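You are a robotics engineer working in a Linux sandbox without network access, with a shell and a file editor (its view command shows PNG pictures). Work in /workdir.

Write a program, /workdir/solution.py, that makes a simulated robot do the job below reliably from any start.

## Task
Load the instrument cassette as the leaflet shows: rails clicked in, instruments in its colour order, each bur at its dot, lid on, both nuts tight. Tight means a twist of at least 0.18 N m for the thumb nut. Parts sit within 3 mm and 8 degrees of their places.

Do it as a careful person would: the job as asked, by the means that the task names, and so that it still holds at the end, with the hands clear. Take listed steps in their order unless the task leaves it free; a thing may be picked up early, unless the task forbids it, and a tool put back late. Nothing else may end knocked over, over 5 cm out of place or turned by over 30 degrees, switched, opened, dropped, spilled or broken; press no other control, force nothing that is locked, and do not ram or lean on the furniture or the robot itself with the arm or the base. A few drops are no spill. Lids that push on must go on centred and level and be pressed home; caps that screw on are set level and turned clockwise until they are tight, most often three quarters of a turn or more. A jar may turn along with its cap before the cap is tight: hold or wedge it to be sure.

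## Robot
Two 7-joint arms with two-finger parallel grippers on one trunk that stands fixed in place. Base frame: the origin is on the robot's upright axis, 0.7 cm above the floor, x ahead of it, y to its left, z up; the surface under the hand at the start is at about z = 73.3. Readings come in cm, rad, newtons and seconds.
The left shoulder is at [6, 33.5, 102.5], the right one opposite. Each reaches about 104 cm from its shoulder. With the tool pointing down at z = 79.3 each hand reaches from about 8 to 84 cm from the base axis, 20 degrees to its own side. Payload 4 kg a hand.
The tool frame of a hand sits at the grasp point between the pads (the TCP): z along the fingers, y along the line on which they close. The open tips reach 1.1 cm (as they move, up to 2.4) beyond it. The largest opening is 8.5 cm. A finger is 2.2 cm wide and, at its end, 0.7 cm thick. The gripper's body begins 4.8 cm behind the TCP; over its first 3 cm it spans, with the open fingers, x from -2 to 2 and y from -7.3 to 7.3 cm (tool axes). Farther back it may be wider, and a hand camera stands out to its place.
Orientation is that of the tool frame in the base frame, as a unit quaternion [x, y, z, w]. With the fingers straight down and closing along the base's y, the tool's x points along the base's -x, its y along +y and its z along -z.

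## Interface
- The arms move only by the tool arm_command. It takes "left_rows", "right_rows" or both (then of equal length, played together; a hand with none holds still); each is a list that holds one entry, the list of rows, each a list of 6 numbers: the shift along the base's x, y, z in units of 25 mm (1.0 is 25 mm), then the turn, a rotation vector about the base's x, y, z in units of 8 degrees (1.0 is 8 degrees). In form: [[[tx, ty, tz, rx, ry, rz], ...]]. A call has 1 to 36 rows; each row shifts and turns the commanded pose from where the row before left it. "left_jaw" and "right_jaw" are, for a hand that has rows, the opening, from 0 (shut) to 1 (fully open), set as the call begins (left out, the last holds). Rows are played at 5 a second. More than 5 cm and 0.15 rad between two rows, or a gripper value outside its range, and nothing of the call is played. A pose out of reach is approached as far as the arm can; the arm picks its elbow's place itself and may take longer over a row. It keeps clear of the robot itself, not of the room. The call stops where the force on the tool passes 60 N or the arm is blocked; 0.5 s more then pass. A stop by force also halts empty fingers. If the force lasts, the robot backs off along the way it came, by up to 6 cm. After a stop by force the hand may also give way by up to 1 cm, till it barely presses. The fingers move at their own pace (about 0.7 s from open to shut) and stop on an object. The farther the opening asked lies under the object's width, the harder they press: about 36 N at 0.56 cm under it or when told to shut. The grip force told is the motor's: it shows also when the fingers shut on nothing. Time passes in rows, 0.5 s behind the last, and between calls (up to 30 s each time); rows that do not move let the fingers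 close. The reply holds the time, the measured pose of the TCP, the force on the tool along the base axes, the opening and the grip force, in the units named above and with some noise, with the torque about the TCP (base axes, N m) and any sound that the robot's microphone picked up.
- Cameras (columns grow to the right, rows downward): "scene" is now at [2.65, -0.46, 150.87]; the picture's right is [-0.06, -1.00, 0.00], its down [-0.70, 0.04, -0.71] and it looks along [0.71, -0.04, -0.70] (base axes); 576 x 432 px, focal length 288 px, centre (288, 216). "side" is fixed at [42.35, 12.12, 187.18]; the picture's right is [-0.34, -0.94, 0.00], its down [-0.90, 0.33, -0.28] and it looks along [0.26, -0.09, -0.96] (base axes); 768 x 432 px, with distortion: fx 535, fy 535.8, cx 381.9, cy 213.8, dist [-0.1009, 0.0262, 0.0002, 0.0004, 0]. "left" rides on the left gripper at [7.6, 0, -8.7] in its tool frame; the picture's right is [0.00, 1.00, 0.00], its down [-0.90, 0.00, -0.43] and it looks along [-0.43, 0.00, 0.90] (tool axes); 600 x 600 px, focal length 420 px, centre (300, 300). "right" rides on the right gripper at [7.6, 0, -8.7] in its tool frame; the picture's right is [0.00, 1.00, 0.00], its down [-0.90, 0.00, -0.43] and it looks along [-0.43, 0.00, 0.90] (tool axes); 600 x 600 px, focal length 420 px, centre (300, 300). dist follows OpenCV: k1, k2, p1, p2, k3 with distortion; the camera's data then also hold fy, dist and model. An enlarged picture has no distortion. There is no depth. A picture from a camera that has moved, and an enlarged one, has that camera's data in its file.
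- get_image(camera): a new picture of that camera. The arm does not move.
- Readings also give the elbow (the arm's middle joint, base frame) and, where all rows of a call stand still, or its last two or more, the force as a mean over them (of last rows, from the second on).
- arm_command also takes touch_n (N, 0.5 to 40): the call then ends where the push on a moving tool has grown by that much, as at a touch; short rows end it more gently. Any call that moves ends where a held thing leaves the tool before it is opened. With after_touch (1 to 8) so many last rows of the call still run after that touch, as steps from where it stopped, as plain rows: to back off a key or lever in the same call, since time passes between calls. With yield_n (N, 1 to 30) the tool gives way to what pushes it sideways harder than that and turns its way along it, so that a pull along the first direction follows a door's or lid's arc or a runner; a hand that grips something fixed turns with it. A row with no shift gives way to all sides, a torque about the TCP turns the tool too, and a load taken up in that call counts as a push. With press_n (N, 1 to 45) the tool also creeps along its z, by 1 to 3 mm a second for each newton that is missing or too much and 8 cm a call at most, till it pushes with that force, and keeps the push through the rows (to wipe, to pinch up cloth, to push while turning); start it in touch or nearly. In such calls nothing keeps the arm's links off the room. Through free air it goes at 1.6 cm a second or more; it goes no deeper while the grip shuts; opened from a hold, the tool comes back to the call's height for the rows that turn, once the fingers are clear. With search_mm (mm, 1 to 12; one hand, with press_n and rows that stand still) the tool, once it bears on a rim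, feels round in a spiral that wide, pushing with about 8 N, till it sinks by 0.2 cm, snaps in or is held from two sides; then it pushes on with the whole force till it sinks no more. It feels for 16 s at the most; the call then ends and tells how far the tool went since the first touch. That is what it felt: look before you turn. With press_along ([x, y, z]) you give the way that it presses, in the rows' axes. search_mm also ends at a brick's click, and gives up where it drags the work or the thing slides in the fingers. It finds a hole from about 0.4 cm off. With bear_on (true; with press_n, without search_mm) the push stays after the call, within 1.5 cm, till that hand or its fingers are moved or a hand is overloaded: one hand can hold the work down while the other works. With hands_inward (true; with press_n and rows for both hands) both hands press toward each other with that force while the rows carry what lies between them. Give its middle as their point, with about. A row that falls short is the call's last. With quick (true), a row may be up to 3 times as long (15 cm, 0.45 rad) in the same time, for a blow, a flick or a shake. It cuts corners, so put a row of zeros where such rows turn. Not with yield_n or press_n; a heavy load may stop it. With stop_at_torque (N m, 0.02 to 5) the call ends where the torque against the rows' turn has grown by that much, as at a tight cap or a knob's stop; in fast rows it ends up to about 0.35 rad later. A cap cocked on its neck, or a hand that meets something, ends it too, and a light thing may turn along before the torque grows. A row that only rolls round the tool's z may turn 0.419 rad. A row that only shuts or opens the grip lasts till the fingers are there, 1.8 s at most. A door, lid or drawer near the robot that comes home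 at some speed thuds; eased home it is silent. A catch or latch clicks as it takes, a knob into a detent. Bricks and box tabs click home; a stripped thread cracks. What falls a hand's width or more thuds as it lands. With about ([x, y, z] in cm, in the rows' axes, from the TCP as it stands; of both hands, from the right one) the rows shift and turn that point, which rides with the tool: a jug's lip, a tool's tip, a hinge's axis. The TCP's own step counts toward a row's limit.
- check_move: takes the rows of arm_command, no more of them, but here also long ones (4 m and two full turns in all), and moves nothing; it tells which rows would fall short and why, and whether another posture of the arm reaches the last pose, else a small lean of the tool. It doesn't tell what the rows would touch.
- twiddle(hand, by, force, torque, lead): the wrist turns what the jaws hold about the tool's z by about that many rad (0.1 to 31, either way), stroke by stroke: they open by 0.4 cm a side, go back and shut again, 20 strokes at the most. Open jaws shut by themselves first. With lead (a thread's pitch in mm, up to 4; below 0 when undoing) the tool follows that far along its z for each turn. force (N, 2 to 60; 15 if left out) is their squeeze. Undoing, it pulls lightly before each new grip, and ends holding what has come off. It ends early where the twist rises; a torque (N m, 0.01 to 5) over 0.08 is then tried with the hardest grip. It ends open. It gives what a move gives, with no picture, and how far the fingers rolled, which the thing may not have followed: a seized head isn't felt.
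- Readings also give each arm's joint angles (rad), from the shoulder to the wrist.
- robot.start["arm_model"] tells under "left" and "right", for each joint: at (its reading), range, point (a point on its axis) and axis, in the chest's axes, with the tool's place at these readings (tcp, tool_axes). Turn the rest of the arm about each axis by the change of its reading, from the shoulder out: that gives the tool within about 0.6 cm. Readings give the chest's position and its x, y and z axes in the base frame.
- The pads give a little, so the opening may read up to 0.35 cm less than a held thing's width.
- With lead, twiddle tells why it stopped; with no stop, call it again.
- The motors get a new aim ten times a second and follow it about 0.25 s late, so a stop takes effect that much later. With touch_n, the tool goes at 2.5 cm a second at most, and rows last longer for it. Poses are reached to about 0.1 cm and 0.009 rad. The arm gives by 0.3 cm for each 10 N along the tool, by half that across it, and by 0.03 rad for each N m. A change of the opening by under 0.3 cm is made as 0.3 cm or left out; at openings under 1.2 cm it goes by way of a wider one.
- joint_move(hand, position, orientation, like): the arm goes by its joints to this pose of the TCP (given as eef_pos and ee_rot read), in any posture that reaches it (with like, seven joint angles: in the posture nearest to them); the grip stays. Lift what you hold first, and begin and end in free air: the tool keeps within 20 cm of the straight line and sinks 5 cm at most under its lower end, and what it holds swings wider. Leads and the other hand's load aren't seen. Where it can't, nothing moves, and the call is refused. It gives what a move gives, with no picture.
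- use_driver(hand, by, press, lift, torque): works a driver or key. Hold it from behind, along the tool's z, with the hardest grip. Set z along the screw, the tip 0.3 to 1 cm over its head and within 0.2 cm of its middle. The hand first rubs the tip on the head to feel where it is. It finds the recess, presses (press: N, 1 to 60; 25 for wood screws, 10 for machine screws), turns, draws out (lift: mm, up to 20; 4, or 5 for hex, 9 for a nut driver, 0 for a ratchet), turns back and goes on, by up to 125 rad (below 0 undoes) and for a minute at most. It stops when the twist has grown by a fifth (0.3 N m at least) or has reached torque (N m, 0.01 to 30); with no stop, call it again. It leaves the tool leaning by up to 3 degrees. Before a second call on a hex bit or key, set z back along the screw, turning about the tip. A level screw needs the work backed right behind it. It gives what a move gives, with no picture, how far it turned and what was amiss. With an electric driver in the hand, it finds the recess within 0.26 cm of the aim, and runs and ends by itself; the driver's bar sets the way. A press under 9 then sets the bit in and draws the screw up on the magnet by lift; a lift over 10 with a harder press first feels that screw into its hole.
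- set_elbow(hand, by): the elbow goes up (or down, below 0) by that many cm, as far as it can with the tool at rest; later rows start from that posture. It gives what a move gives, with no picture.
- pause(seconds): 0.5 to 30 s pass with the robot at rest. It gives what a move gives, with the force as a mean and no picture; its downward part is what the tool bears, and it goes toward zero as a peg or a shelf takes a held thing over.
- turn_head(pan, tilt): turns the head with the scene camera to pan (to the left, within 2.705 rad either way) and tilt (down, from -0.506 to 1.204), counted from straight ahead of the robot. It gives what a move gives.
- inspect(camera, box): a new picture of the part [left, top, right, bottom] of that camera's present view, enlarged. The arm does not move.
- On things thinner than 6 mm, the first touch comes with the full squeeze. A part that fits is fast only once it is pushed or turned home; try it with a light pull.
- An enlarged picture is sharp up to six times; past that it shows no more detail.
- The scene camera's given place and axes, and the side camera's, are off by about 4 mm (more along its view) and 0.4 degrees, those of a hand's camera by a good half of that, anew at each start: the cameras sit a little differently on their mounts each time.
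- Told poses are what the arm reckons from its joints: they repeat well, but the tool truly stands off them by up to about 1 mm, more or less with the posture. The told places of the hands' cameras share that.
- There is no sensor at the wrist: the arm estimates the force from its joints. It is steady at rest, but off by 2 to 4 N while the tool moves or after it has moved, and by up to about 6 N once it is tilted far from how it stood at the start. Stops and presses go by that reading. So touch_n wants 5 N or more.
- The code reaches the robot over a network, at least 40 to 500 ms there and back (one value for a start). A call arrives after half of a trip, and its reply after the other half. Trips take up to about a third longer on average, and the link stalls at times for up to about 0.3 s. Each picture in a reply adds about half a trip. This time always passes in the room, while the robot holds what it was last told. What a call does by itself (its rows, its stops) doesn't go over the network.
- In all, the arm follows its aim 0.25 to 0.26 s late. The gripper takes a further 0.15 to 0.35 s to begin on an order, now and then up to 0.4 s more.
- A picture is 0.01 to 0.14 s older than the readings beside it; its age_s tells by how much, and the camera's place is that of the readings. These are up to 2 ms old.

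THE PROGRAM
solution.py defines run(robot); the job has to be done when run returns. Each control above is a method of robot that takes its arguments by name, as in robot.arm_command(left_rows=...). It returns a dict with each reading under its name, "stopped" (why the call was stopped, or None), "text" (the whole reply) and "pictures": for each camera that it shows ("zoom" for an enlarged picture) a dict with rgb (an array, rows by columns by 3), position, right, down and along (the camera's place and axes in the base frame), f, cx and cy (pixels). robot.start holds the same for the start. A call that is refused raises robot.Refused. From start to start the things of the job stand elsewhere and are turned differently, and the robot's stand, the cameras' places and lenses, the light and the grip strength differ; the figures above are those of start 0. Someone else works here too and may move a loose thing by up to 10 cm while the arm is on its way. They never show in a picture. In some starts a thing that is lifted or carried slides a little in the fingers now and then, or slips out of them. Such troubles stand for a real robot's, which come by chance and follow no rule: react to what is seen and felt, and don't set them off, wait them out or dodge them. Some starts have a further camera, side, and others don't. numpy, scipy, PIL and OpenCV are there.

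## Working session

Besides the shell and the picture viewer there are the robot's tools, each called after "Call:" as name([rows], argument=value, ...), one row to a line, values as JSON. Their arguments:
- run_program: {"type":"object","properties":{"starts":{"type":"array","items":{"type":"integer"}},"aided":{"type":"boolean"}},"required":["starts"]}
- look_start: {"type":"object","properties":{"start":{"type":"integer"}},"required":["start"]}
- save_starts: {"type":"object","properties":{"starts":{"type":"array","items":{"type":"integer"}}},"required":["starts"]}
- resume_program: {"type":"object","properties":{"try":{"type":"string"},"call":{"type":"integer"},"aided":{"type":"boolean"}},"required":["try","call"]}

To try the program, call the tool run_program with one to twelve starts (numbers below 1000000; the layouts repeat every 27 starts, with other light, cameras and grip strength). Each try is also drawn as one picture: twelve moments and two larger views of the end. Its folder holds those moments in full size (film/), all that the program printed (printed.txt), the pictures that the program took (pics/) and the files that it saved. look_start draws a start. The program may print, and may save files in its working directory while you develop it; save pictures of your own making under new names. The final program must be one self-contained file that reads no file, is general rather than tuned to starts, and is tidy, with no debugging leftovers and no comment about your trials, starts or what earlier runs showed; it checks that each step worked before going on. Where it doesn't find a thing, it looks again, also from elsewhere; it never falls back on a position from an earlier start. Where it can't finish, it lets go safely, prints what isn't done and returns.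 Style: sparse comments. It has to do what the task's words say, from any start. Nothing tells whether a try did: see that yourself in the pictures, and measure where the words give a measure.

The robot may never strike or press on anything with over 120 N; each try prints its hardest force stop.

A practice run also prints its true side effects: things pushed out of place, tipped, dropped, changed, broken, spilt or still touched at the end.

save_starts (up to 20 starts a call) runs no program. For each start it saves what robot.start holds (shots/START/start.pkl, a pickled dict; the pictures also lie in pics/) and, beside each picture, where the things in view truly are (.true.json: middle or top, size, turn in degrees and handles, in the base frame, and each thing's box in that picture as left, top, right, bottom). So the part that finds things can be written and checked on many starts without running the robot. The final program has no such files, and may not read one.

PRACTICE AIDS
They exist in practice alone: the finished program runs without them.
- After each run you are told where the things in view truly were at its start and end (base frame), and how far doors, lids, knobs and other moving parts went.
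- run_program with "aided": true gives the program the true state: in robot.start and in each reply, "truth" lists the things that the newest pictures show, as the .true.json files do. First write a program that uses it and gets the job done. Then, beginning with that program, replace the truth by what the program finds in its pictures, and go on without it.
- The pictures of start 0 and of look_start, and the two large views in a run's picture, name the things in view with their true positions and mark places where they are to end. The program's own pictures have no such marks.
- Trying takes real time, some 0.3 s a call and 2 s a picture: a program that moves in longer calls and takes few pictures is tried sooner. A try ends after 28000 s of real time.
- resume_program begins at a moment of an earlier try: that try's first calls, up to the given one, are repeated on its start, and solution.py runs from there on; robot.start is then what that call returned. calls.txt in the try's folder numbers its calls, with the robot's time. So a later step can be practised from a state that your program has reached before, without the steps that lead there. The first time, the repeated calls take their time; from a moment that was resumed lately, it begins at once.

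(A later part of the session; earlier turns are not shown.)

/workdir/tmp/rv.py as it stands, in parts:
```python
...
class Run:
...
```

```bash
cd /workdir; sed -n '/#96 /,/#125 /p' runs/045_start44/out.txt | grep "~fit\|#11[0-9]" | cut -c1-170; python3 - <<'EOF'
exec(open('tmp/rv.py').read())
R=Run('045_start44')
N=[n for n,f in enumerate(R.F) if 96<f['call']<126 and 'shape' in f]; print(N)
ims=sum((R.ims(n,620,.55) for n in N[:2]),[])
cv2.imwrite('tmp/o.png',np.hstack(ims[-2:]))
EOF
```

```text
       ~fit380 blue [V41] [<66.80 -39.66 75.58 |0.3 0.6 27.7>,0.75]
        ~fit384 blue [V44,V46] [<63.69 6.88 76.72 |-0.1 -0.7 95.9>,0.89]
     #110 229s r rows=8 [63.83  7.46 78.65] F [-2.7  1.7  2.3] w 2.21 29.9 rel 0.03 -0.09 0.28 |-0.2 -0.1 0.0
     #111 232s r rows=11 [63.77  7.49 78.46] F [-2.5  2.1  1.5] w 2.21 29.5 rel 0.05 -0.02 0.09 |0.0 0.2 0.0
     #112 234s r rows=3 [63.77  7.53 78.46] F [-3.2  2.2  2.7] w 2.21 30.0 rel 0.09 -0.03 0.09 |0.0 0.2 0.0
     #113 235s r rows=3 [63.76  7.53 78.46] F [-5.1  1.8  8.7] w 2.21 29.3 rel 0.09 -0.02 0.09 |-0.1 0.2 0.0
     #114 237s r rows=3 [63.76  7.53 78.46] F [-6.1 -0.6 15. ] w 2.21 30.4 rel 0.09 -0.02 0.09 |-0.1 0.2 0.0
     #115 238s r rows=3 [63.75  7.53 78.46] F [-6.5  0.1 20.2] w 2.21 29.9 rel 0.10 -0.03 0.09 |-0.5 0.1 0.0
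     #116 240s r rows=3 [63.74  7.54 78.44] F [-7.2 -1.6 25.4] w 2.21 29.6 rel 0.11 -0.05 0.07 |-0.9 0.0 0.0
     #117 242s r rows=3 [63.73  7.55 78.3 ] F [-5.3  0.3 29.6] w 2.21 29.7 rel 0.14 -0.07 -0.07 |-1.4 -0.3 0.1
     #118 243s r rows=3 [63.72  7.55 78.29] F [-6.9 -1.5 35.5] w 2.21 29.5 rel 0.14 -0.07 -0.08 |-1.6 -0.4 0.1
     #119 245s r rows=3 [63.71  7.55 78.28] F [-8.2 -2.2 40.9] w 2.21 29.6 rel 0.15 -0.08 -0.09 |-2.0 -0.5 0.1
        ~fit387 blue [V48,V50] [<63.84 7.34 75.32 |-0.8 -2.0 95.4>,0.97]
        ~fit388 blue [V48,V50] [<63.83 7.25 75.19 |0.1 -0.8 95.5>,0.89]
        ~fit391 blue [V52,V54] [<63.84 7.29 75.33 |-1.3 -1.9 95.4>,0.98]
        ~fit392 blue [V52,V54] [<63.80 7.23 75.19 |-0.1 -0.5 95.4>,0.83]
        ~fit395 blue [V56,V58] [<63.77 7.21 75.26 |0.6 -1.4 95.4>,0.96]
        ~fit396 blue [V56,V58] [<63.80 7.22 75.20 |0.1 -0.5 95.5>,0.84]
        ~fit399 blue [V60,V62] [<63.78 7.20 75.28 |0.7 -1.7 95.4>,0.98]
        ~fit400 blue [V60,V62] [<63.81 7.14 75.20 |0.1 -0.5 95.5>,0.89]
       ~fit401 blue [V63] [<63.93 7.11 75.65 |0.8 -1.1 95.6>,1.00]
       ~fit402 blue [V63] [<63.94 7.13 75.71 |-0.1 0.3 -84.3>,0.68]
       ~fit403 blue [V63] [<63.87 7.11 75.62 |3.5 -1.1 95.7>,1.00]
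       ~fit404 blue [V63] [<64.99 7.40 76.47 |89.7 -1.6 -84.4>,0.59]
       ~fit405 blue [V63] [<63.49 7.26 77.19 |89.1 0.4 95.6>,0.57]
       ~fit406 blue [V63] [<63.96 7.14 77.09 |177.2 0.4 -84.4>,0.91]
       ~fit407 blue [V63] [<63.95 7.14 77.12 |-179.5 0.2 95.6>,0.91]
       ~fit408 blue [V63] [<63.51 7.08 76.03 |-93.6 1.7 -84.4>,0.62]
       ~fit409 blue [V63] [<65.00 6.96 76.86 |-88.3 0.1 95.5>,0.55]
       ~fit410 blue [V63,V64] [<63.97 7.10 75.60 |-0.1 -2.0 95.6>,0.98]
       ~fit411 blue [V63,V64] [<63.98 7.11 75.62 |1.6 2.3 -84.3>,0.67]
       ~fit412 blue [V63,V64] [<63.96 7.11 75.60 |-0.0 -2.2 95.6>,0.97]
       ~fit413 blue [V63,V64] [<64.59 7.26 76.12 |65.7 2.1 -84.2>,0.68]
       ~fit414 blue [V63,V64] [<63.32 6.96 76.47 |106.9 -2.5 95.8>,0.69]
       ~fit415 blue [V63,V64] [<63.95 7.04 77.14 |179.3 2.2 -84.4>,0.88]
       ~fit416 blue [V63,V64] [<63.95 7.04 77.10 |178.1 -2.1 95.6>,0.89]
       ~fit417 blue [V63,V64] [<63.24 7.08 76.76 |-115.1 2.1 -84.4>,0.83]
       ~fit418 blue [V63,V64] [<64.58 7.30 76.13 |-65.4 -2.4 95.7>,0.75]
       ~fit419 blue [V63,V64] [<63.95 7.10 75.62 |0.2 -1.9 95.5>,0.97]
       ~fit420 blue [V63,V64] [<63.98 7.11 75.61 |1.2 2.0 -84.3>,0.68]
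       ~fit421 blue [V63,V64] [<63.96 7.10 75.61 |0.1 -2.1 95.6>,0.97]
       ~fit422 blue [V63,V64] [<64.59 7.26 76.12 |65.4 2.2 -84.2>,0.67]
       ~fit423 blue [V63,V64] [<63.26 6.85 76.72 |114.4 -2.0 95.7>,0.83]
       ~fit424 blue [V63,V64] [<63.93 7.06 77.06 |-174.6 2.0 -84.3>,0.89]
       ~fit425 blue [V63,V64] [<63.94 7.06 77.11 |177.6 -2.2 95.6>,0.88]
       ~fit426 blue [V63,V64] [<63.24 7.14 76.74 |-115.5 2.0 -84.4>,0.86]
       ~fit427 blue [V63,V64] [<64.58 7.28 76.12 |-65.5 -2.2 95.7>,0.76]
        ~fit430 blue [V66] [<63.91 7.10 75.64 |1.3 -1.9 95.7>,0.98]
        ~fit431 blue [V66] [<64.19 7.03 75.21 |-0.1 0.2 94.4>,0.80]
        ~fit434 blue [V69] [<64.03 6.97 75.47 |-0.2 -0.6 95.6>,0.98]
        ~fit435 blue [V69] [<64.01 6.94 75.45 |-0.0 -0.0 95.7>,0.98]
       ~fit436 orange [V71] [<61.04 -25.50 76.60 |-0.0 0.5 -84.0>,1.00]
       ~fit437 orange [V71,V72] [<61.03 -25.49 76.65 |0.0 -0.3 -84.1>,1.00]
       ~fit438 orange [V71,V72] [<61.03 -25.48 76.63 |0.0 -0.4 -84.1>,1.00]
       ~fit439 orange [V73] [<61.06 -25.56 76.61 |0.0 0.4 95.9>,0.98]
        ~fit443 orange [V76,V78] [<60.99 7.11 78.85 |0.1 -0.5 95.3>,0.98]
        ~fit446 orange [V80,V82] [<60.88 7.10 76.35 |0.1 -0.0 95.9>,0.97]
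        ~fit447 orange [V80,V82] [<60.89 7.11 76.33 |0.0 0.0 95.9>,0.97]
       ~fit448 purple [V83] [<68.99 -24.43 76.00 |0.0 -0.3 -84.1>,0.97]
       ~fit449 purple [V83,V84] [<69.01 -24.62 76.50 |-0.0 -0.6 -84.0>,0.98]
       ~fit450 purple [V83,V84] [<69.01 -24.59 76.55 |0.0 -0.4 -84.1>,0.98]
       ~fit451 purple [V85] [<69.03 -24.78 76.49 |0.0 0.6 95.8>,0.99]
        ~fit455 purple [V88,V90] [<58.62 6.99 78.51 |-0.2 -0.9 95.4>,0.94]
        ~fit458 purple [V92,V94] [<58.57 6.87 76.33 |0.1 0.1 95.6>,0.94]
        ~fit459 purple [V92,V94] [<58.58 6.89 76.32 |0.0 0.0 95.6>,0.94]
       ~fit460 green [V95] [<57.03 -25.90 76.74 |-0.0 1.1 -84.0>,0.98]
       ~fit461 green [V95,V96] [<57.02 -25.86 76.64 |-0.0 -0.5 -83.9>,0.99]
       ~fit462 green [V95,V96] [<57.03 -25.86 76.68 |0.0 -0.1 -84.1>,0.99]
       ~fit463 green [V97] [<57.05 -25.96 76.66 |0.0 0.1 95.8>,0.99]
        ~fit467 green [V100,V102] [<56.41 6.65 78.40 |-0.1 -0.4 95.6>,0.96]
        ~fit470 green [V104,V106] [<56.33 6.72 76.33 |0.3 -0.0 95.6>,0.93]
        ~fit471 green [V104,V106] [<56.34 6.75 76.33 |-0.0 -0.0 95.8>,0.93]
       ~fit472 yellow [V107] [<72.98 -24.23 76.63 |0.0 -1.2 -84.3>,1.00]
       ~fit473 yellow [V107,V108] [<72.97 -24.24 76.57 |-0.0 -0.3 -84.0>,1.00]
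       ~fit474 yellow [V107,V108] [<72.97 -24.21 76.58 |-0.0 -0.5 -84.1>,0.99]
       ~fit475 yellow [V109] [<73.00 -24.30 76.56 |0.0 0.3 95.6>,0.99]
        ~fit479 yellow [V112,V114] [<54.10 6.40 78.46 |-0.3 -0.4 95.6>,0.96]
        ~fit482 yellow [V116,V118] [<54.13 6.43 76.31 |-0.2 0.0 95.7>,0.98]
        ~fit483 yellow [V116,V118] [<54.12 6.43 76.32 |-0.0 0.1 95.8>,0.96]
       ~fit484 red [V119] [<64.99 -25.04 76.61 |-0.0 -1.1 -84.0>,1.00]
       ~fit485 red [V119,V120] [<64.98 -25.04 76.59 |-0.0 -0.5 -84.1>,1.00]
       ~fit486 red [V119,V120] [<64.96 -25.05 76.55 |-0.0 -0.9 -83.9>,1.00]
       ~fit487 red [V121] [<65.02 -25.10 76.55 |0.0 0.9 95.9>,0.96]
        ~fit491 red [V124,V126] [<51.86 6.20 78.47 |0.3 -1.6 95.7>,0.98]
        ~fit494 red [V128,V130] [<51.90 6.14 76.35 |-0.2 -0.1 95.6>,0.99]
        ~fit495 red [V128,V130] [<51.90 6.13 76.33 |-0.0 -0.0 95.7>,0.97]
       ~fit496 blue [V131] [<63.87 7.04 75.10 |0.2 0.1 95.6>,1.00]
       ~fit497 wood [V132] [<68.33 -28.23 74.72 |0.0 0.0 5.5>,0.95]
       ~fit498 grey [V133] [<76.97 -19.64 75.51 |-0.0 0.1 5.5>,0.32]
       ~fit499 grey [V133] [<80.54 -24.72 75.53 |0.1 -0.4 5.5>,0.33]
       ~fit500 grey [V133] [<80.43 -22.03 75.51 |0.9 0.2 5.5>,0.45]
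       ~fit501 grey [V133] [<77.10 -20.83 75.69 |-0.8 85.0 -87.6>,1.00]
       ~fit502 grey [V133] [<77.10 -20.82 75.83 |178.0 89.0 91.3>,0.99]
       ~fit503 grey [V133] [<77.11 -20.89 76.30 |179.6 79.0 92.7>,0.99]
       ~fit504 grey [V133] [<78.17 -26.07 75.38 |0.6 81.8 97.0>,0.55]
       ~fit505 grey [V133] [<78.17 -26.07 75.42 |153.8 89.7 -110.3>,0.55]
       ~fit506 grey [V133] [<78.15 -26.02 76.13 |-179.7 76.2 -84.1>,0.56]
       ~fit507 grey [V133] [<80.74 -24.36 75.25 |-0.8 78.2 93.0>,0.50]
       ~fit508 grey [V133] [<80.67 -24.46 75.75 |-11.6 89.8 80.4>,0.47]
       ~fit509 grey [V133] [<80.56 -24.47 75.68 |-179.8 78.3 -86.0>,0.44]
       ~fit510 grey [V133] [<77.62 -19.46 75.40 |0.0 83.0 -92.9>,0.56]
       ~fit511 grey [V133] [<77.64 -19.44 75.81 |179.3 87.0 85.9>,0.55]
       ~fit512 grey [V133] [<77.60 -19.51 75.80 |-179.7 78.3 87.7>,0.57]
       ~fit513 grey [V133] [<79.82 -19.13 75.77 |0.0 83.7 -74.5>,0.38]
       ~fit514 grey [V133] [<79.87 -19.43 75.91 |180.0 87.7 105.3>,0.27]
       ~fit515 grey [V133] [<80.44 -19.14 76.04 |-179.4 75.2 95.4>,0.49]
       ~fit516 grey [V133,V134] [<76.69 -19.87 75.52 |0.0 0.1 5.5>,0.06]
       ~fit517 grey [V133,V134] [<80.62 -24.73 75.50 |0.2 -0.4 5.5>,0.36]
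       ~fit518 grey [V133,V134] [<80.42 -22.01 75.52 |1.0 0.2 5.5>,0.44]
       ~fit519 grey [V133,V134] [<77.10 -20.83 75.56 |-6.1 88.1 -93.1>,0.93]
       ~fit520 grey [V133,V134] [<77.11 -20.84 75.76 |-179.5 87.5 93.6>,0.99]
       ~fit521 grey [V133,V134] [<77.11 -20.83 75.80 |173.9 86.5 86.9>,0.98]
       ~fit522 grey [V133,V134] [<78.24 -26.09 75.12 |1.0 85.3 110.2>,0.58]
       ~fit523 grey [V133,V134] [<78.19 -26.09 75.00 |180.0 86.4 -74.9>,0.57]
       ~fit524 grey [V133,V134] [<78.30 -25.98 75.58 |179.8 75.5 -72.0>,0.57]
       ~fit525 grey [V133,V134] [<80.50 -24.41 75.57 |-0.1 83.8 88.1>,0.52]
       ~fit526 grey [V133,V134] [<80.53 -24.42 76.21 |-179.9 84.1 -90.3>,0.54]
       ~fit527 grey [V133,V134] [<80.45 -24.39 76.41 |180.0 78.0 -90.6>,0.51]
       ~fit528 grey [V133,V134] [<77.61 -19.46 75.43 |0.4 84.1 -92.3>,0.48]
       ~fit529 grey [V133,V134] [<77.53 -19.44 75.67 |-169.1 89.5 100.1>,0.50]
       ~fit530 grey [V133,V134] [<77.51 -19.47 76.01 |-178.0 81.5 92.0>,0.46]
       ~fit531 grey [V133,V134] [<79.88 -19.11 75.54 |0.0 84.3 -74.9>,0.41]
       ~fit532 grey [V133,V134] [<79.95 -19.42 75.85 |-180.0 87.9 104.0>,0.30]
       ~fit533 grey [V133,V134] [<80.44 -19.16 76.30 |-178.8 73.3 95.7>,0.51]
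       ~fit534 grey [V133,V134] [<76.69 -19.93 75.53 |-0.1 0.0 5.5>,0.05]
       ~fit535 grey [V133,V134] [<80.52 -24.72 75.56 |-0.0 0.0 5.5>,0.35]
       ~fit536 grey [V133,V134] [<80.41 -21.99 75.52 |1.8 0.5 5.5>,0.44]
       ~fit537 grey [V133,V134] [<77.11 -20.83 75.56 |-7.2 88.3 -94.2>,0.93]
       ~fit538 grey [V133,V134] [<77.11 -20.83 75.77 |-179.5 87.5 93.5>,0.98]
       ~fit539 grey [V133,V134] [<77.10 -20.83 75.80 |174.2 86.6 87.6>,0.98]
       ~fit540 grey [V133,V134] [<78.23 -26.06 74.79 |0.3 84.4 107.6>,0.52]
       ~fit541 grey [V133,V134] [<78.24 -26.07 75.10 |179.6 85.8 -74.0>,0.58]
       ~fit542 grey [V133,V134] [<78.23 -25.99 75.66 |179.8 74.7 -72.9>,0.57]
       ~fit543 grey [V133,V134] [<80.99 -24.39 75.34 |4.2 86.7 101.6>,0.59]
       ~fit544 grey [V133,V134] [<80.74 -24.64 75.88 |179.2 85.2 -88.0>,0.49]
       ~fit545 grey [V133,V134] [<80.43 -24.32 76.42 |-179.7 74.6 -93.1>,0.62]
       ~fit546 grey [V133,V134] [<77.65 -19.47 75.41 |0.2 83.6 -93.4>,0.47]
       ~fit547 grey [V133,V134] [<77.52 -19.44 75.72 |-176.5 89.0 92.8>,0.48]
       ~fit548 grey [V133,V134] [<77.51 -19.46 76.02 |-178.1 81.4 92.1>,0.45]
       ~fit549 grey [V133,V134] [<79.86 -19.12 75.55 |-0.0 81.9 -74.6>,0.40]
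       ~fit550 grey [V133,V134] [<79.76 -19.13 76.26 |179.5 86.4 106.7>,0.45]
       ~fit551 grey [V133,V134] [<80.43 -19.19 76.09 |-178.6 71.4 97.1>,0.49]
       ~fit552 grey [V135] [<77.16 -20.45 76.17 |180.0 87.5 92.7>,0.99]
       ~fit554 grey [V137] [<65.43 -4.25 75.93 |-0.1 81.9 1.7>,0.10]
       ~fit555 grey [V137] [<65.29 -4.32 75.82 |-179.6 88.9 -178.4>,0.14]
       ~fit556 grey [V137] [<65.41 -4.34 76.31 |-180.0 76.8 180.0>,0.06]
       ~fit557 grey [V137] [<62.98 -8.41 76.23 |-0.0 82.5 90.2>,0.06]
       ~fit558 grey [V137] [<63.00 -8.46 76.34 |-179.9 88.5 -89.4>,0.04]
       ~fit559 grey [V137] [<62.97 -8.41 76.77 |-180.0 77.0 -89.6>,0.05]
       ~fit560 grey [V137] [<70.67 -6.46 75.94 |0.0 83.0 120.2>,0.07]
       ~fit561 grey [V137] [<70.61 -6.47 76.21 |-180.0 88.0 -60.9>,0.04]
       ~fit562 grey [V137] [<70.55 -6.45 76.73 |179.9 78.1 -62.7>,0.05]
       ~fit563 grey [V137] [<63.60 -4.69 75.81 |0.0 83.2 1.9>,0.15]
       ~fit564 grey [V137] [<63.54 -4.69 75.93 |-179.2 89.0 -177.6>,0.13]
       ~fit565 grey [V137] [<63.58 -4.67 76.63 |180.0 77.0 -179.6>,0.11]
       ~fit566 grey [V138] [<71.03 -1.29 75.59 |-0.0 83.0 -100.9>,0.97]
       ~fit567 grey [V138] [<71.06 -1.16 75.47 |173.2 89.7 73.3>,0.97]
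       ~fit568 grey [V138] [<71.00 -1.22 76.03 |-180.0 75.4 81.9>,0.91]
       ~fit569 grey [V138] [<71.04 -1.28 75.54 |-0.1 83.4 -101.0>,0.98]
       ~fit570 grey [V138] [<71.04 -1.17 75.49 |2.3 88.1 -97.5>,0.99]
       ~fit571 grey [V138] [<70.93 -1.31 76.53 |-179.9 75.0 81.8>,0.90]
       ~fit572 grey [V138] [<60.41 3.84 76.17 |6.5 87.4 -75.8>,0.72]
       ~fit573 grey [V138] [<60.42 3.77 75.91 |178.0 85.7 95.4>,0.65]
       ~fit574 grey [V138] [<60.60 3.61 76.74 |179.7 74.4 93.4>,0.74]
       ~fit575 grey [V138] [<58.26 3.68 76.06 |1.2 85.2 -83.7>,0.72]
       ~fit576 grey [V138] [<58.45 3.68 76.45 |179.8 87.0 91.2>,0.79]
       ~fit577 grey [V138] [<58.42 3.48 77.12 |179.7 75.0 94.5>,0.68]
       ~fit578 grey [V138] [<55.64 3.45 75.89 |0.9 84.9 -76.3>,0.72]
       ~fit579 grey [V138] [<55.78 3.45 76.20 |179.7 87.3 99.4>,0.67]
       ~fit580 grey [V138] [<55.97 3.41 76.70 |-180.0 77.0 95.2>,0.67]
       ~fit581 grey [V138] [<59.75 2.16 75.51 |-0.3 83.8 -6.0>,0.76]
       ~fit582 grey [V138] [<59.72 2.01 76.02 |-179.7 87.2 178.2>,0.68]
       ~fit583 grey [V138] [<59.74 1.78 76.39 |-179.7 79.8 -177.8>,0.73]
       ~fit584 grey [V138] [<56.81 -1.85 75.54 |-0.4 85.4 95.8>,0.65]
       ~fit585 grey [V138] [<57.00 -1.84 75.85 |-179.4 88.7 -79.9>,0.71]
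       ~fit586 grey [V138] [<57.21 -1.78 76.43 |-179.2 79.9 -76.4>,0.73]
       ~fit587 grey [V138] [<63.06 1.83 76.61 |-0.1 82.5 101.9>,0.91]
       ~fit588 grey [V138] [<63.21 1.72 76.44 |-178.4 88.5 -71.8>,0.80]
       ~fit589 grey [V138] [<63.09 1.72 77.05 |179.7 75.0 -78.2>,0.76]
       ~fit590 grey [V138] [<65.57 2.17 76.48 |-0.0 82.7 84.9>,0.68]
       ~fit591 grey [V138] [<65.57 2.14 75.40 |-179.8 88.1 -91.0>,0.80]
       ~fit592 grey [V138] [<65.60 2.02 76.90 |-179.4 80.4 -93.6>,0.76]
       ~fit593 grey [V139] [<71.13 -1.06 74.91 |0.2 82.0 -99.8>,0.99]
       ~fit594 grey [V139] [<71.14 -1.03 75.26 |180.0 88.0 80.2>,0.97]
       ~fit595 grey [V139] [<71.13 -1.10 75.68 |179.8 79.2 79.9>,0.99]
       ~fit596 grey [V139,V140] [<71.14 -1.04 75.08 |-176.6 86.7 83.7>,0.98]
       ~fit597 grey [V139,V140] [<71.14 -1.04 75.07 |-179.6 86.7 80.7>,0.98]
       ~fit598 grey [V139,V140] [<71.14 -1.05 75.09 |177.4 85.9 77.5>,0.98]
       ~fit599 grey [V139,V140] [<71.14 -1.03 75.08 |-176.4 86.4 83.7>,0.98]
       ~fit600 grey [V139,V140] [<71.14 -1.04 75.07 |-179.5 86.5 80.7>,0.99]
       ~fit601 grey [V139,V140] [<71.14 -1.06 75.09 |177.6 85.5 77.5>,0.99]
       ~fit602 grey [V141] [<71.07 -0.74 75.42 |-180.0 86.5 80.9>,0.94]
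       ~fit603 blue [V142] [<64.02 6.87 75.47 |0.0 0.0 95.6>,0.96]
         ~fit604 blue [V143] [<63.75 7.02 75.21 |0.1 0.3 96.0>,0.95]
         ~fit605 blue [V145] [<63.97 6.75 75.30 |0.0 0.0 96.1>,0.87]
        ~fit606 grey [V144,V146] [<63.48 12.42 77.94 |-0.1 1.5 111.6>,0.97]
         ~fit607 blue [V147] [<63.70 7.08 75.18 |0.0 0.1 96.0>,0.96]
         ~fit608 blue [V149] [<64.03 6.86 75.43 |-0.0 -0.0 95.7>,0.92]
        ~fit609 grey [V148,V150] [<63.10 12.78 75.49 |-0.3 -0.6 111.0>,0.80]
        ~fit610 grey [V148,V150] [<63.10 12.76 75.50 |-0.1 -0.1 111.1>,0.82]
       ~fit611 wood [V151] [<68.47 -28.22 74.72 |0.0 0.0 5.5>,0.99]
< truncated lines 202-536 >
...967 blue [V317,V318] [<53.51 21.05 75.39 |0.3 77.2 108.2>,0.16]
       ~fit968 blue [V317,V318] [<54.18 21.82 76.94 |1.0 76.0 127.0>,0.17]
       ~fit969 blue [V317,V318] [<55.08 23.19 77.36 |0.8 75.9 155.3>,0.12]
       ~fit970 blue [V317,V318] [<55.62 24.03 78.06 |-3.8 75.7 167.5>,0.19]
       ~fit971 blue [V317,V318] [<55.81 25.12 76.83 |-0.0 77.0 -170.5>,0.14]
       ~fit972 blue [V317,V318] [<55.38 26.11 78.05 |-1.6 76.8 -155.5>,0.14]
       ~fit973 blue [V317,V318] [<54.34 27.24 78.42 |-0.9 76.8 -129.5>,0.18]
       ~fit974 blue [V317,V318] [<53.54 27.59 76.67 |1.3 74.1 -112.5>,0.14]
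       ~fit975 blue [V319] [<52.13 24.64 75.56 |-0.0 0.2 -79.5>,0.87]
       ~fit981 blue [V325] [<43.24 6.71 74.46 |-0.2 -0.2 -93.4>,0.92]
       ~fit982 blue [V325] [<43.25 6.66 81.24 |179.7 -1.2 90.7>,0.95]
       ~fit983 blue [V325] [<43.00 9.57 76.15 |0.8 76.1 -83.9>,0.14]
       ~fit984 blue [V325] [<42.09 9.99 77.28 |0.5 76.6 -69.8>,0.25]
       ~fit985 blue [V325] [<41.60 9.09 76.94 |3.3 76.2 -50.5>,0.23]
       ~fit986 blue [V325] [<40.68 7.91 76.08 |-1.7 74.9 -26.1>,0.23]
       ~fit987 blue [V325] [<39.82 7.31 77.60 |-0.9 77.5 -10.6>,0.24]
       ~fit988 blue [V325] [<40.43 6.46 76.14 |0.0 75.7 5.6>,0.14]
       ~fit989 blue [V325] [<40.91 5.03 77.13 |0.2 76.9 34.9>,0.15]
       ~fit990 blue [V325] [<41.05 4.02 77.48 |-0.7 77.3 50.0>,0.23]
       ~fit991 blue [V325] [<42.13 4.13 76.19 |1.4 76.4 67.7>,0.14]
       ~fit992 blue [V325] [<42.70 3.32 77.27 |4.7 75.3 85.5>,0.24]
       ~fit993 blue [V325] [<44.52 3.50 77.29 |-1.5 76.1 109.8>,0.24]
       ~fit994 blue [V325] [<45.21 4.04 76.07 |-0.9 74.5 124.9>,0.19]
       ~fit995 blue [V325] [<45.82 5.47 76.19 |1.6 76.0 155.7>,0.15]
       ~fit996 blue [V325] [<46.70 6.11 77.54 |0.2 77.4 170.1>,0.22]
       ~fit997 blue [V325] [<46.52 7.07 76.07 |3.1 72.6 -170.7>,0.20]
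       ~fit998 blue [V325] [<45.58 8.40 76.05 |-0.2 75.8 -144.5>,0.16]
       ~fit999 blue [V325] [<45.44 9.44 77.27 |-1.1 76.8 -129.9>,0.25]
       ~fit1000 blue [V325] [<44.41 9.34 76.06 |-0.3 75.6 -114.1>,0.15]
       ~fit1001 blue [V325,V326] [<43.33 6.66 74.90 |0.7 -0.9 -85.0>,0.75]
       ~fit1002 blue [V325,V326] [<43.30 6.65 81.62 |-179.1 -1.4 78.7>,0.64]
       ~fit1003 blue [V325,V326] [<42.91 10.00 77.30 |-0.1 76.2 -84.9>,0.23]
       ~fit1004 blue [V325,V326] [<42.10 9.94 77.01 |3.8 74.6 -65.6>,0.25]
       ~fit1005 blue [V325,V326] [<41.07 9.23 77.15 |0.6 74.6 -47.9>,0.24]
       ~fit1006 blue [V325,V326] [<40.85 8.64 77.92 |6.2 77.9 -32.0>,0.24]
       ~fit1007 blue [V325,V326] [<40.17 7.26 77.75 |10.4 77.0 0.7>,0.25]
       ~fit1008 blue [V325,V326] [<40.48 6.23 77.39 |-5.1 77.4 5.5>,0.16]
       ~fit1009 blue [V325,V326] [<40.67 5.52 77.71 |-1.4 76.7 23.1>,0.13]
       ~fit1010 blue [V325,V326] [<41.05 4.07 77.18 |4.0 75.9 54.2>,0.17]
       ~fit1011 blue [V325,V326] [<42.27 4.01 77.68 |-3.3 79.1 65.5>,0.13]
       ~fit1012 blue [V325,V326] [<42.81 3.28 77.01 |-0.8 76.2 81.6>,0.19]
       ~fit1013 blue [V325,V326] [<44.56 3.47 77.13 |1.5 76.9 113.0>,0.22]
       ~fit1014 blue [V325,V326] [<44.97 4.38 77.52 |-5.1 78.1 119.8>,0.17]
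       ~fit1015 blue [V325,V326] [<45.99 4.62 77.25 |3.1 75.5 145.6>,0.18]
       ~fit1016 blue [V325,V326] [<46.69 6.22 77.37 |-3.8 77.1 167.8>,0.17]
       ~fit1017 blue [V325,V326] [<46.06 7.42 77.52 |2.7 74.0 -163.1>,0.15]
       ~fit1018 blue [V325,V326] [<45.84 8.17 77.26 |2.4 75.8 -148.7>,0.19]
       ~fit1019 blue [V325,V326] [<45.43 9.38 77.37 |1.6 76.7 -127.8>,0.17]
       ~fit1020 blue [V325,V326] [<44.09 9.77 77.48 |0.4 74.7 -104.6>,0.23]
       ~fit1021 blue [V325,V326] [<43.53 6.79 74.93 |3.9 0.8 -85.9>,0.67]
       ~fit1022 blue [V325,V326] [<43.31 6.65 81.63 |-179.2 -1.7 82.8>,0.66]
       ~fit1023 blue [V325,V326] [<42.86 9.98 77.25 |-0.9 75.5 -84.9>,0.23]
       ~fit1024 blue [V325,V326] [<42.18 9.90 77.00 |-3.5 72.4 -74.4>,0.26]
       ~fit1025 blue [V325,V326] [<41.31 9.42 77.51 |-0.6 76.9 -53.5>,0.21]
       ~fit1026 blue [V325,V326] [<40.82 8.59 77.92 |-3.0 78.0 -40.4>,0.23]
       ~fit1027 blue [V325,V326] [<40.20 7.31 77.61 |-4.0 75.1 -14.9>,0.26]
       ~fit1028 blue [V325,V326] [<40.39 6.54 76.94 |1.8 77.0 7.1>,0.16]
       ~fit1029 blue [V325,V326] [<40.65 5.57 77.74 |0.3 77.3 23.9>,0.13]
       ~fit1030 blue [V325,V326] [<41.01 4.10 77.14 |0.3 76.1 49.7>,0.17]
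       ~fit1031 blue [V325,V326] [<42.28 4.14 77.42 |3.7 80.0 73.5>,0.13]
       ~fit1032 blue [V325,V326] [<42.82 3.28 76.98 |1.3 76.2 83.9>,0.20]
       ~fit1033 blue [V325,V326] [<44.52 3.47 77.14 |1.7 77.1 112.3>,0.23]
       ~fit1034 blue [V325,V326] [<45.28 4.68 77.60 |-2.9 76.7 132.1>,0.15]
       ~fit1035 blue [V325,V326] [<45.97 4.58 77.28 |1.8 75.7 143.6>,0.18]
       ~fit1036 blue [V325,V326] [<46.68 6.10 77.31 |-0.7 76.6 168.9>,0.17]
       ~fit1037 blue [V325,V326] [<46.08 7.34 77.59 |3.8 74.8 -162.9>,0.14]
       ~fit1038 blue [V325,V326] [<45.84 8.17 77.32 |-0.6 76.2 -151.6>,0.18]
       ~fit1039 blue [V325,V326] [<45.40 9.33 77.26 |1.3 74.0 -128.1>,0.19]
       ~fit1040 blue [V325,V326] [<44.14 9.77 77.53 |6.0 75.2 -99.7>,0.22]
       ~fit1041 blue [V327] [<43.29 6.77 74.78 |0.0 1.2 134.5>,0.88]
        ~fit1045 blue [V330,V332] [<57.10 18.84 79.65 |0.4 -1.5 50.5>,0.86]
        ~fit1048 blue [V334,V336] [<57.11 18.87 77.54 |-0.3 0.0 6.1>,0.87]
        ~fit1049 blue [V334,V336] [<57.18 18.79 76.93 |-0.0 0.2 5.6>,0.37]
        ~fit1052 blue [V338,V340] [<57.02 18.85 76.95 |-0.4 0.1 5.9>,0.90]
        ~fit1053 blue [V338,V340] [<57.02 18.87 76.96 |0.1 -0.0 5.8>,0.90]
       ~fit1054 blue [V341] [<56.99 25.02 75.38 |0.2 1.4 44.2>,0.81]
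       ~fit1055 blue [V341] [<57.13 24.83 82.62 |176.3 2.5 -130.3>,0.79]
       ~fit1056 blue [V341] [<55.22 22.95 78.31 |-1.2 76.1 47.6>,0.15]
       ~fit1057 blue [V341] [<55.72 22.07 76.75 |-4.7 72.9 60.6>,0.24]
       ~fit1058 blue [V341] [<56.48 21.61 78.41 |-1.7 77.5 78.5>,0.24]
       ~fit1059 blue [V341] [<57.89 22.36 78.17 |-0.4 76.7 106.1>,0.21]
       ~fit1060 blue [V341] [<59.05 22.44 76.88 |-3.7 72.7 122.7>,0.24]
       ~fit1061 blue [V341] [<60.08 23.12 76.60 |-1.0 76.4 143.6>,0.19]
       ~fit1062 blue [V341] [<59.72 23.96 76.85 |6.3 73.2 163.0>,0.15]
       ~fit1063 blue [V341] [<60.40 25.43 76.87 |4.8 74.1 -169.1>,0.18]
       ~fit1064 blue [V341] [<60.35 26.30 78.39 |-5.5 78.3 -165.0>,0.23]
       ~fit1065 blue [V341] [<59.64 27.64 76.50 |-0.7 77.5 -133.7>,0.18]
       ~fit1066 blue [V341] [<58.47 28.07 76.94 |-6.1 73.1 -121.2>,0.19]
       ~fit1067 blue [V341] [<56.83 27.92 77.01 |-5.1 76.2 -89.8>,0.16]
       ~fit1068 blue [V341] [<56.24 27.81 78.42 |1.9 76.4 -71.0>,0.17]
       ~fit1069 blue [V341] [<55.42 27.38 77.00 |-4.2 75.9 -58.1>,0.18]
       ~fit1070 blue [V341] [<54.35 27.21 78.31 |5.5 76.2 -32.6>,0.24]
       ~fit1071 blue [V341] [<53.64 25.99 76.77 |-4.4 76.7 -17.2>,0.19]
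       ~fit1072 blue [V341] [<54.30 24.76 77.00 |1.6 76.5 8.0>,0.14]
       ~fit1073 blue [V341] [<53.85 23.76 78.45 |4.1 76.8 26.2>,0.21]
       ~fit1074 blue [V341,V342] [<57.07 25.00 75.59 |-0.6 0.5 43.5>,0.66]
       ~fit1075 blue [V341,V342] [<56.99 25.18 82.41 |-177.3 -1.2 -130.6>,0.60]
       ~fit1076 blue [V341,V342] [<54.86 22.41 78.34 |-5.0 76.0 45.3>,0.20]
       ~fit1077 blue [V341,V342] [<55.79 22.07 77.07 |1.0 74.1 67.8>,0.15]
       ~fit1078 blue [V341,V342] [<56.63 21.65 78.06 |1.1 75.8 83.7>,0.25]
       ~fit1079 blue [V341,V342] [<57.88 21.76 78.16 |-5.4 77.4 97.8>,0.22]
       ~fit1080 blue [V341,V342] [<59.15 22.12 77.50 |0.4 77.0 125.1>,0.21]
       ~fit1081 blue [V341,V342] [<59.97 23.14 77.92 |-1.5 76.6 147.5>,0.15]
       ~fit1082 blue [V341,V342] [<60.35 24.22 78.18 |-5.2 76.9 160.3>,0.17]
       ~fit1083 blue [V341,V342] [<60.30 25.35 78.22 |-2.8 74.0 -176.9>,0.17]
       ~fit1084 blue [V341,V342] [<60.31 26.28 78.16 |1.6 76.2 -157.9>,0.16]
       ~fit1085 blue [V341,V342] [<59.54 27.55 78.11 |-0.8 78.0 -135.5>,0.16]
       ~fit1086 blue [V341,V342] [<58.49 28.09 76.99 |-5.5 74.2 -120.5>,0.13]
       ~fit1087 blue [V341,V342] [<57.74 28.47 78.42 |-2.9 77.4 -104.0>,0.18]
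       ~fit1088 blue [V341,V342] [<56.29 27.69 76.37 |-2.2 77.2 -71.7>,0.15]
       ~fit1089 blue [V341,V342] [<55.19 27.78 77.13 |-0.4 74.3 -55.2>,0.18]
       ~fit1090 blue [V341,V342] [<54.19 27.13 76.78 |-1.2 76.3 -37.9>,0.14]
       ~fit1091 blue [V341,V342] [<53.65 26.01 76.58 |6.4 76.0 -6.4>,0.12]
       ~fit1092 blue [V341,V342] [<53.71 24.78 76.84 |-1.7 75.9 3.5>,0.11]
       ~fit1093 blue [V341,V342] [<53.86 23.72 76.39 |3.8 72.9 24.9>,0.13]
       ~fit1094 blue [V341,V342] [<57.07 25.00 75.61 |-0.6 0.6 42.9>,0.67]
       ~fit1095 blue [V341,V342] [<57.07 24.98 82.40 |178.6 0.4 -153.5>,0.58]
       ~fit1096 blue [V341,V342] [<54.91 22.37 78.10 |-2.9 75.7 48.6>,0.21]
       ~fit1097 blue [V341,V342] [<55.78 22.10 76.98 |0.3 73.5 66.7>,0.16]
       ~fit1098 blue [V341,V342] [<56.57 21.68 78.00 |-1.5 74.6 80.0>,0.23]
       ~fit1099 blue [V341,V342] [<57.95 21.88 77.93 |-1.5 73.1 103.5>,0.24]
       ~fit1100 blue [V341,V342] [<59.23 22.11 77.45 |4.3 77.7 130.1>,0.19]
       ~fit1101 blue [V341,V342] [<59.76 23.25 77.99 |-4.9 73.3 142.8>,0.19]
       ~fit1102 blue [V341,V342] [<60.37 24.19 78.21 |-1.4 77.4 163.9>,0.17]
       ~fit1103 blue [V341,V342] [<60.31 25.35 78.24 |0.7 74.0 -173.1>,0.17]
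       ~fit1104 blue [V341,V342] [<60.35 26.33 78.30 |-3.7 78.3 -162.9>,0.16]
       ~fit1105 blue [V341,V342] [<59.52 27.57 78.14 |1.0 78.4 -133.5>,0.16]
       ~fit1106 blue [V341,V342] [<58.45 28.11 76.97 |2.7 74.7 -111.4>,0.13]
       ~fit1107 blue [V341,V342] [<57.73 28.47 78.43 |1.0 77.2 -99.8>,0.19]
       ~fit1108 blue [V341,V342] [<56.79 27.97 77.90 |-1.1 76.3 -84.4>,0.16]
       ~fit1109 blue [V341,V342] [<55.23 27.79 77.09 |1.9 74.0 -53.4>,0.17]
       ~fit1110 blue [V341,V342] [<54.15 27.11 76.81 |3.8 77.1 -32.2>,0.14]
       ~fit1111 blue [V341,V342] [<53.64 25.99 76.58 |-2.1 76.8 -14.9>,0.12]
       ~fit1112 blue [V341,V342] [<53.70 24.80 76.91 |-0.1 77.2 4.9>,0.11]
       ~fit1113 blue [V341,V342] [<53.79 23.65 76.11 |3.4 75.5 24.9>,0.10]
       ~fit1114 blue [V343] [<57.14 24.92 75.60 |-0.0 0.9 93.3>,0.86]
       ~fit1120 blue [V349] [<43.13 6.60 74.47 |0.3 -0.9 -92.1>,0.81]
       ~fit1121 blue [V349] [<43.17 6.58 81.70 |-178.9 -1.6 94.4>,0.87]
       ~fit1122 blue [V349] [<42.80 9.51 76.17 |0.2 75.8 -83.9>,0.15]
       ~fit1123 blue [V349] [<41.81 9.90 77.50 |4.6 77.3 -63.7>,0.26]
       ~fit1124 blue [V349] [<41.41 8.97 76.24 |2.5 76.2 -51.2>,0.21]
       ~fit1125 blue [V349] [<40.50 7.84 76.18 |-1.8 76.8 -26.1>,0.21]
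       ~fit1126 blue [V349] [<40.28 7.09 77.50 |0.0 76.8 -8.5>,0.17]
       ~fit1127 blue [V349] [<39.81 6.34 76.08 |0.4 73.6 6.1>,0.19]
       ~fit1128 blue [V349] [<40.77 5.01 76.03 |-1.3 74.5 34.3>,0.15]
       ~fit1129 blue [V349] [<40.93 3.95 77.50 |-3.8 76.6 47.3>,0.23]
       ~fit1130 blue [V349] [<41.96 4.06 76.18 |-7.1 75.8 58.9>,0.15]
       ~fit1131 blue [V349] [<43.44 3.85 76.23 |-1.4 76.2 95.4>,0.16]
       ~fit1132 blue [V349] [<44.30 3.41 77.51 |-1.0 76.2 109.2>,0.23]
       ~fit1133 blue [V349] [<44.80 4.40 76.10 |-3.2 75.8 123.5>,0.14]
       ~fit1134 blue [V349] [<45.67 5.45 76.19 |-3.3 76.0 151.5>,0.13]
       ~fit1135 blue [V349] [<46.53 6.17 77.53 |-0.7 76.2 171.1>,0.23]
       ~fit1136 blue [V349] [<45.93 6.93 76.11 |2.8 75.5 -171.7>,0.15]
       ~fit1137 blue [V349] [<45.42 8.31 76.22 |1.3 75.9 -143.3>,0.15]
       ~fit1138 blue [V349] [<45.25 9.38 77.50 |-1.7 76.6 -130.0>,0.23]
       ~fit1139 blue [V349] [<44.24 9.27 76.13 |4.9 76.6 -108.6>,0.15]
       ~fit1140 blue [V349,V350] [<43.13 6.75 74.83 |0.5 0.8 -90.9>,0.75]
       ~fit1141 blue [V349,V350] [<43.13 6.63 81.63 |-179.3 -1.0 88.8>,0.68]
       ~fit1142 blue [V349,V350] [<42.81 9.56 77.29 |-5.7 76.3 -91.3>,0.13]
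       ~fit1143 blue [V349,V350] [<41.99 9.53 77.63 |-0.7 76.1 -69.5>,0.19]
       ~fit1144 blue [V349,V350] [<40.69 9.00 77.25 |-3.7 74.6 -47.8>,0.20]
       ~fit1145 blue [V349,V350] [<40.22 8.42 77.18 |5.7 77.2 -25.5>,0.19]
       ~fit1146 blue [V349,V350] [<39.94 7.29 77.51 |-0.3 75.9 -11.5>,0.22]
       ~fit1147 blue [V349,V350] [<39.90 6.26 77.39 |1.3 75.3 9.9>,0.21]
       ~fit1148 blue [V349,V350] [<40.70 4.94 77.78 |-6.7 73.5 28.5>,0.21]
       ~fit1149 blue [V349,V350] [<40.82 4.12 77.21 |-2.7 74.7 45.3>,0.22]
       ~fit1150 blue [V349,V350] [<42.14 3.64 77.75 |2.8 75.5 74.4>,0.18]
       ~fit1151 blue [V349,V350] [<42.61 3.62 77.57 |-0.2 74.4 80.3>,0.22]
       ~fit1152 blue [V349,V350] [<44.39 3.43 77.55 |-1.2 76.9 110.4>,0.17]
       ~fit1153 blue [V349,V350] [<45.72 4.33 77.68 |-0.5 78.0 137.8>,0.16]
       ~fit1154 blue [V349,V350] [<45.41 4.95 77.59 |2.8 75.2 146.1>,0.15]
       ~fit1155 blue [V349,V350] [<46.53 6.18 77.54 |3.9 76.2 176.0>,0.19]
       ~fit1156 blue [V349,V350] [<45.92 6.90 75.95 |1.3 76.5 -171.4>,0.18]
       ~fit1157 blue [V349,V350] [<45.47 8.33 77.50 |4.8 77.8 -140.8>,0.18]
       ~fit1158 blue [V349,V350] [<45.29 9.36 77.33 |4.8 76.4 -124.0>,0.19]
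       ~fit1159 blue [V349,V350] [<43.72 9.43 77.93 |-10.1 79.2 -112.5>,0.15]
       ~fit1160 blue [V349,V350] [<43.16 6.73 74.83 |0.9 0.5 -91.4>,0.72]
       ~fit1161 blue [V349,V350] [<43.15 6.68 81.69 |-178.9 -0.3 90.1>,0.67]
       ~fit1162 blue [V349,V350] [<42.81 9.57 77.34 |-0.2 76.7 -85.6>,0.13]
       ~fit1163 blue [V349,V350] [<41.87 9.40 77.49 |-0.2 73.0 -66.2>,0.21]
       ~fit1164 blue [V349,V350] [<41.20 9.32 77.49 |2.0 75.8 -51.1>,0.19]
       ~fit1165 blue [V349,V350] [<40.23 8.41 77.10 |-1.5 75.5 -32.9>,0.19]
       ~fit1166 blue [V349,V350] [<40.09 7.16 77.55 |-5.1 73.4 -14.7>,0.26]
       ~fit1167 blue [V349,V350] [<39.88 6.03 77.09 |-3.4 72.8 8.1>,0.24]
       ~fit1168 blue [V349,V350] [<40.19 5.62 77.81 |-4.3 76.3 16.2>,0.24]
       ~fit1169 blue [V349,V350] [<40.92 4.04 77.30 |1.7 74.8 52.1>,0.21]
       ~fit1170 blue [V349,V350] [<42.14 3.63 77.75 |-0.9 75.7 70.7>,0.18]
       ~fit1171 blue [V349,V350] [<42.60 3.62 77.64 |0.9 75.5 81.4>,0.21]
       ~fit1172 blue [V349,V350] [<43.63 3.93 77.39 |3.1 77.4 104.8>,0.16]
       ~fit1173 blue [V349,V350] [<45.77 4.40 77.62 |-1.6 77.5 138.1>,0.17]
       ~fit1174 blue [V349,V350] [<45.51 5.13 77.85 |-3.0 79.7 144.0>,0.14]
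       ~fit1175 blue [V349,V350] [<46.53 6.09 77.57 |-0.5 76.9 170.1>,0.19]
       ~fit1176 blue [V349,V350] [<45.96 7.04 77.50 |5.3 79.4 -168.6>,0.21]
       ~fit1177 blue [V349,V350] [<45.47 8.35 77.51 |-0.5 78.0 -146.1>,0.19]
       ~fit1178 blue [V349,V350] [<45.31 9.33 77.37 |-0.5 76.7 -129.8>,0.19]
       ~fit1179 blue [V349,V350] [<43.83 9.42 77.91 |1.8 79.0 -102.5>,0.14]
       ~fit1180 blue [V351] [<43.17 6.83 74.79 |0.0 0.9 -121.8>,0.90]
        ~fit1184 blue [V354,V356] [<59.42 -5.54 79.71 |-0.5 -0.9 -99.3>,0.85]
        ~fit1187 blue [V358,V360] [<59.52 -5.25 77.63 |0.2 0.2 -144.1>,0.86]
        ~fit1188 blue [V358,V360] [<59.54 -5.26 77.02 |-0.1 -0.2 -144.4>,0.31]
        ~fit1191 blue [V362,V364] [<59.41 -5.28 77.03 |-0.0 0.1 -144.4>,0.90]
        ~fit1192 blue [V362,V364] [<59.41 -5.28 77.03 |-0.0 0.0 -144.6>,0.89]
[380, 384]
```

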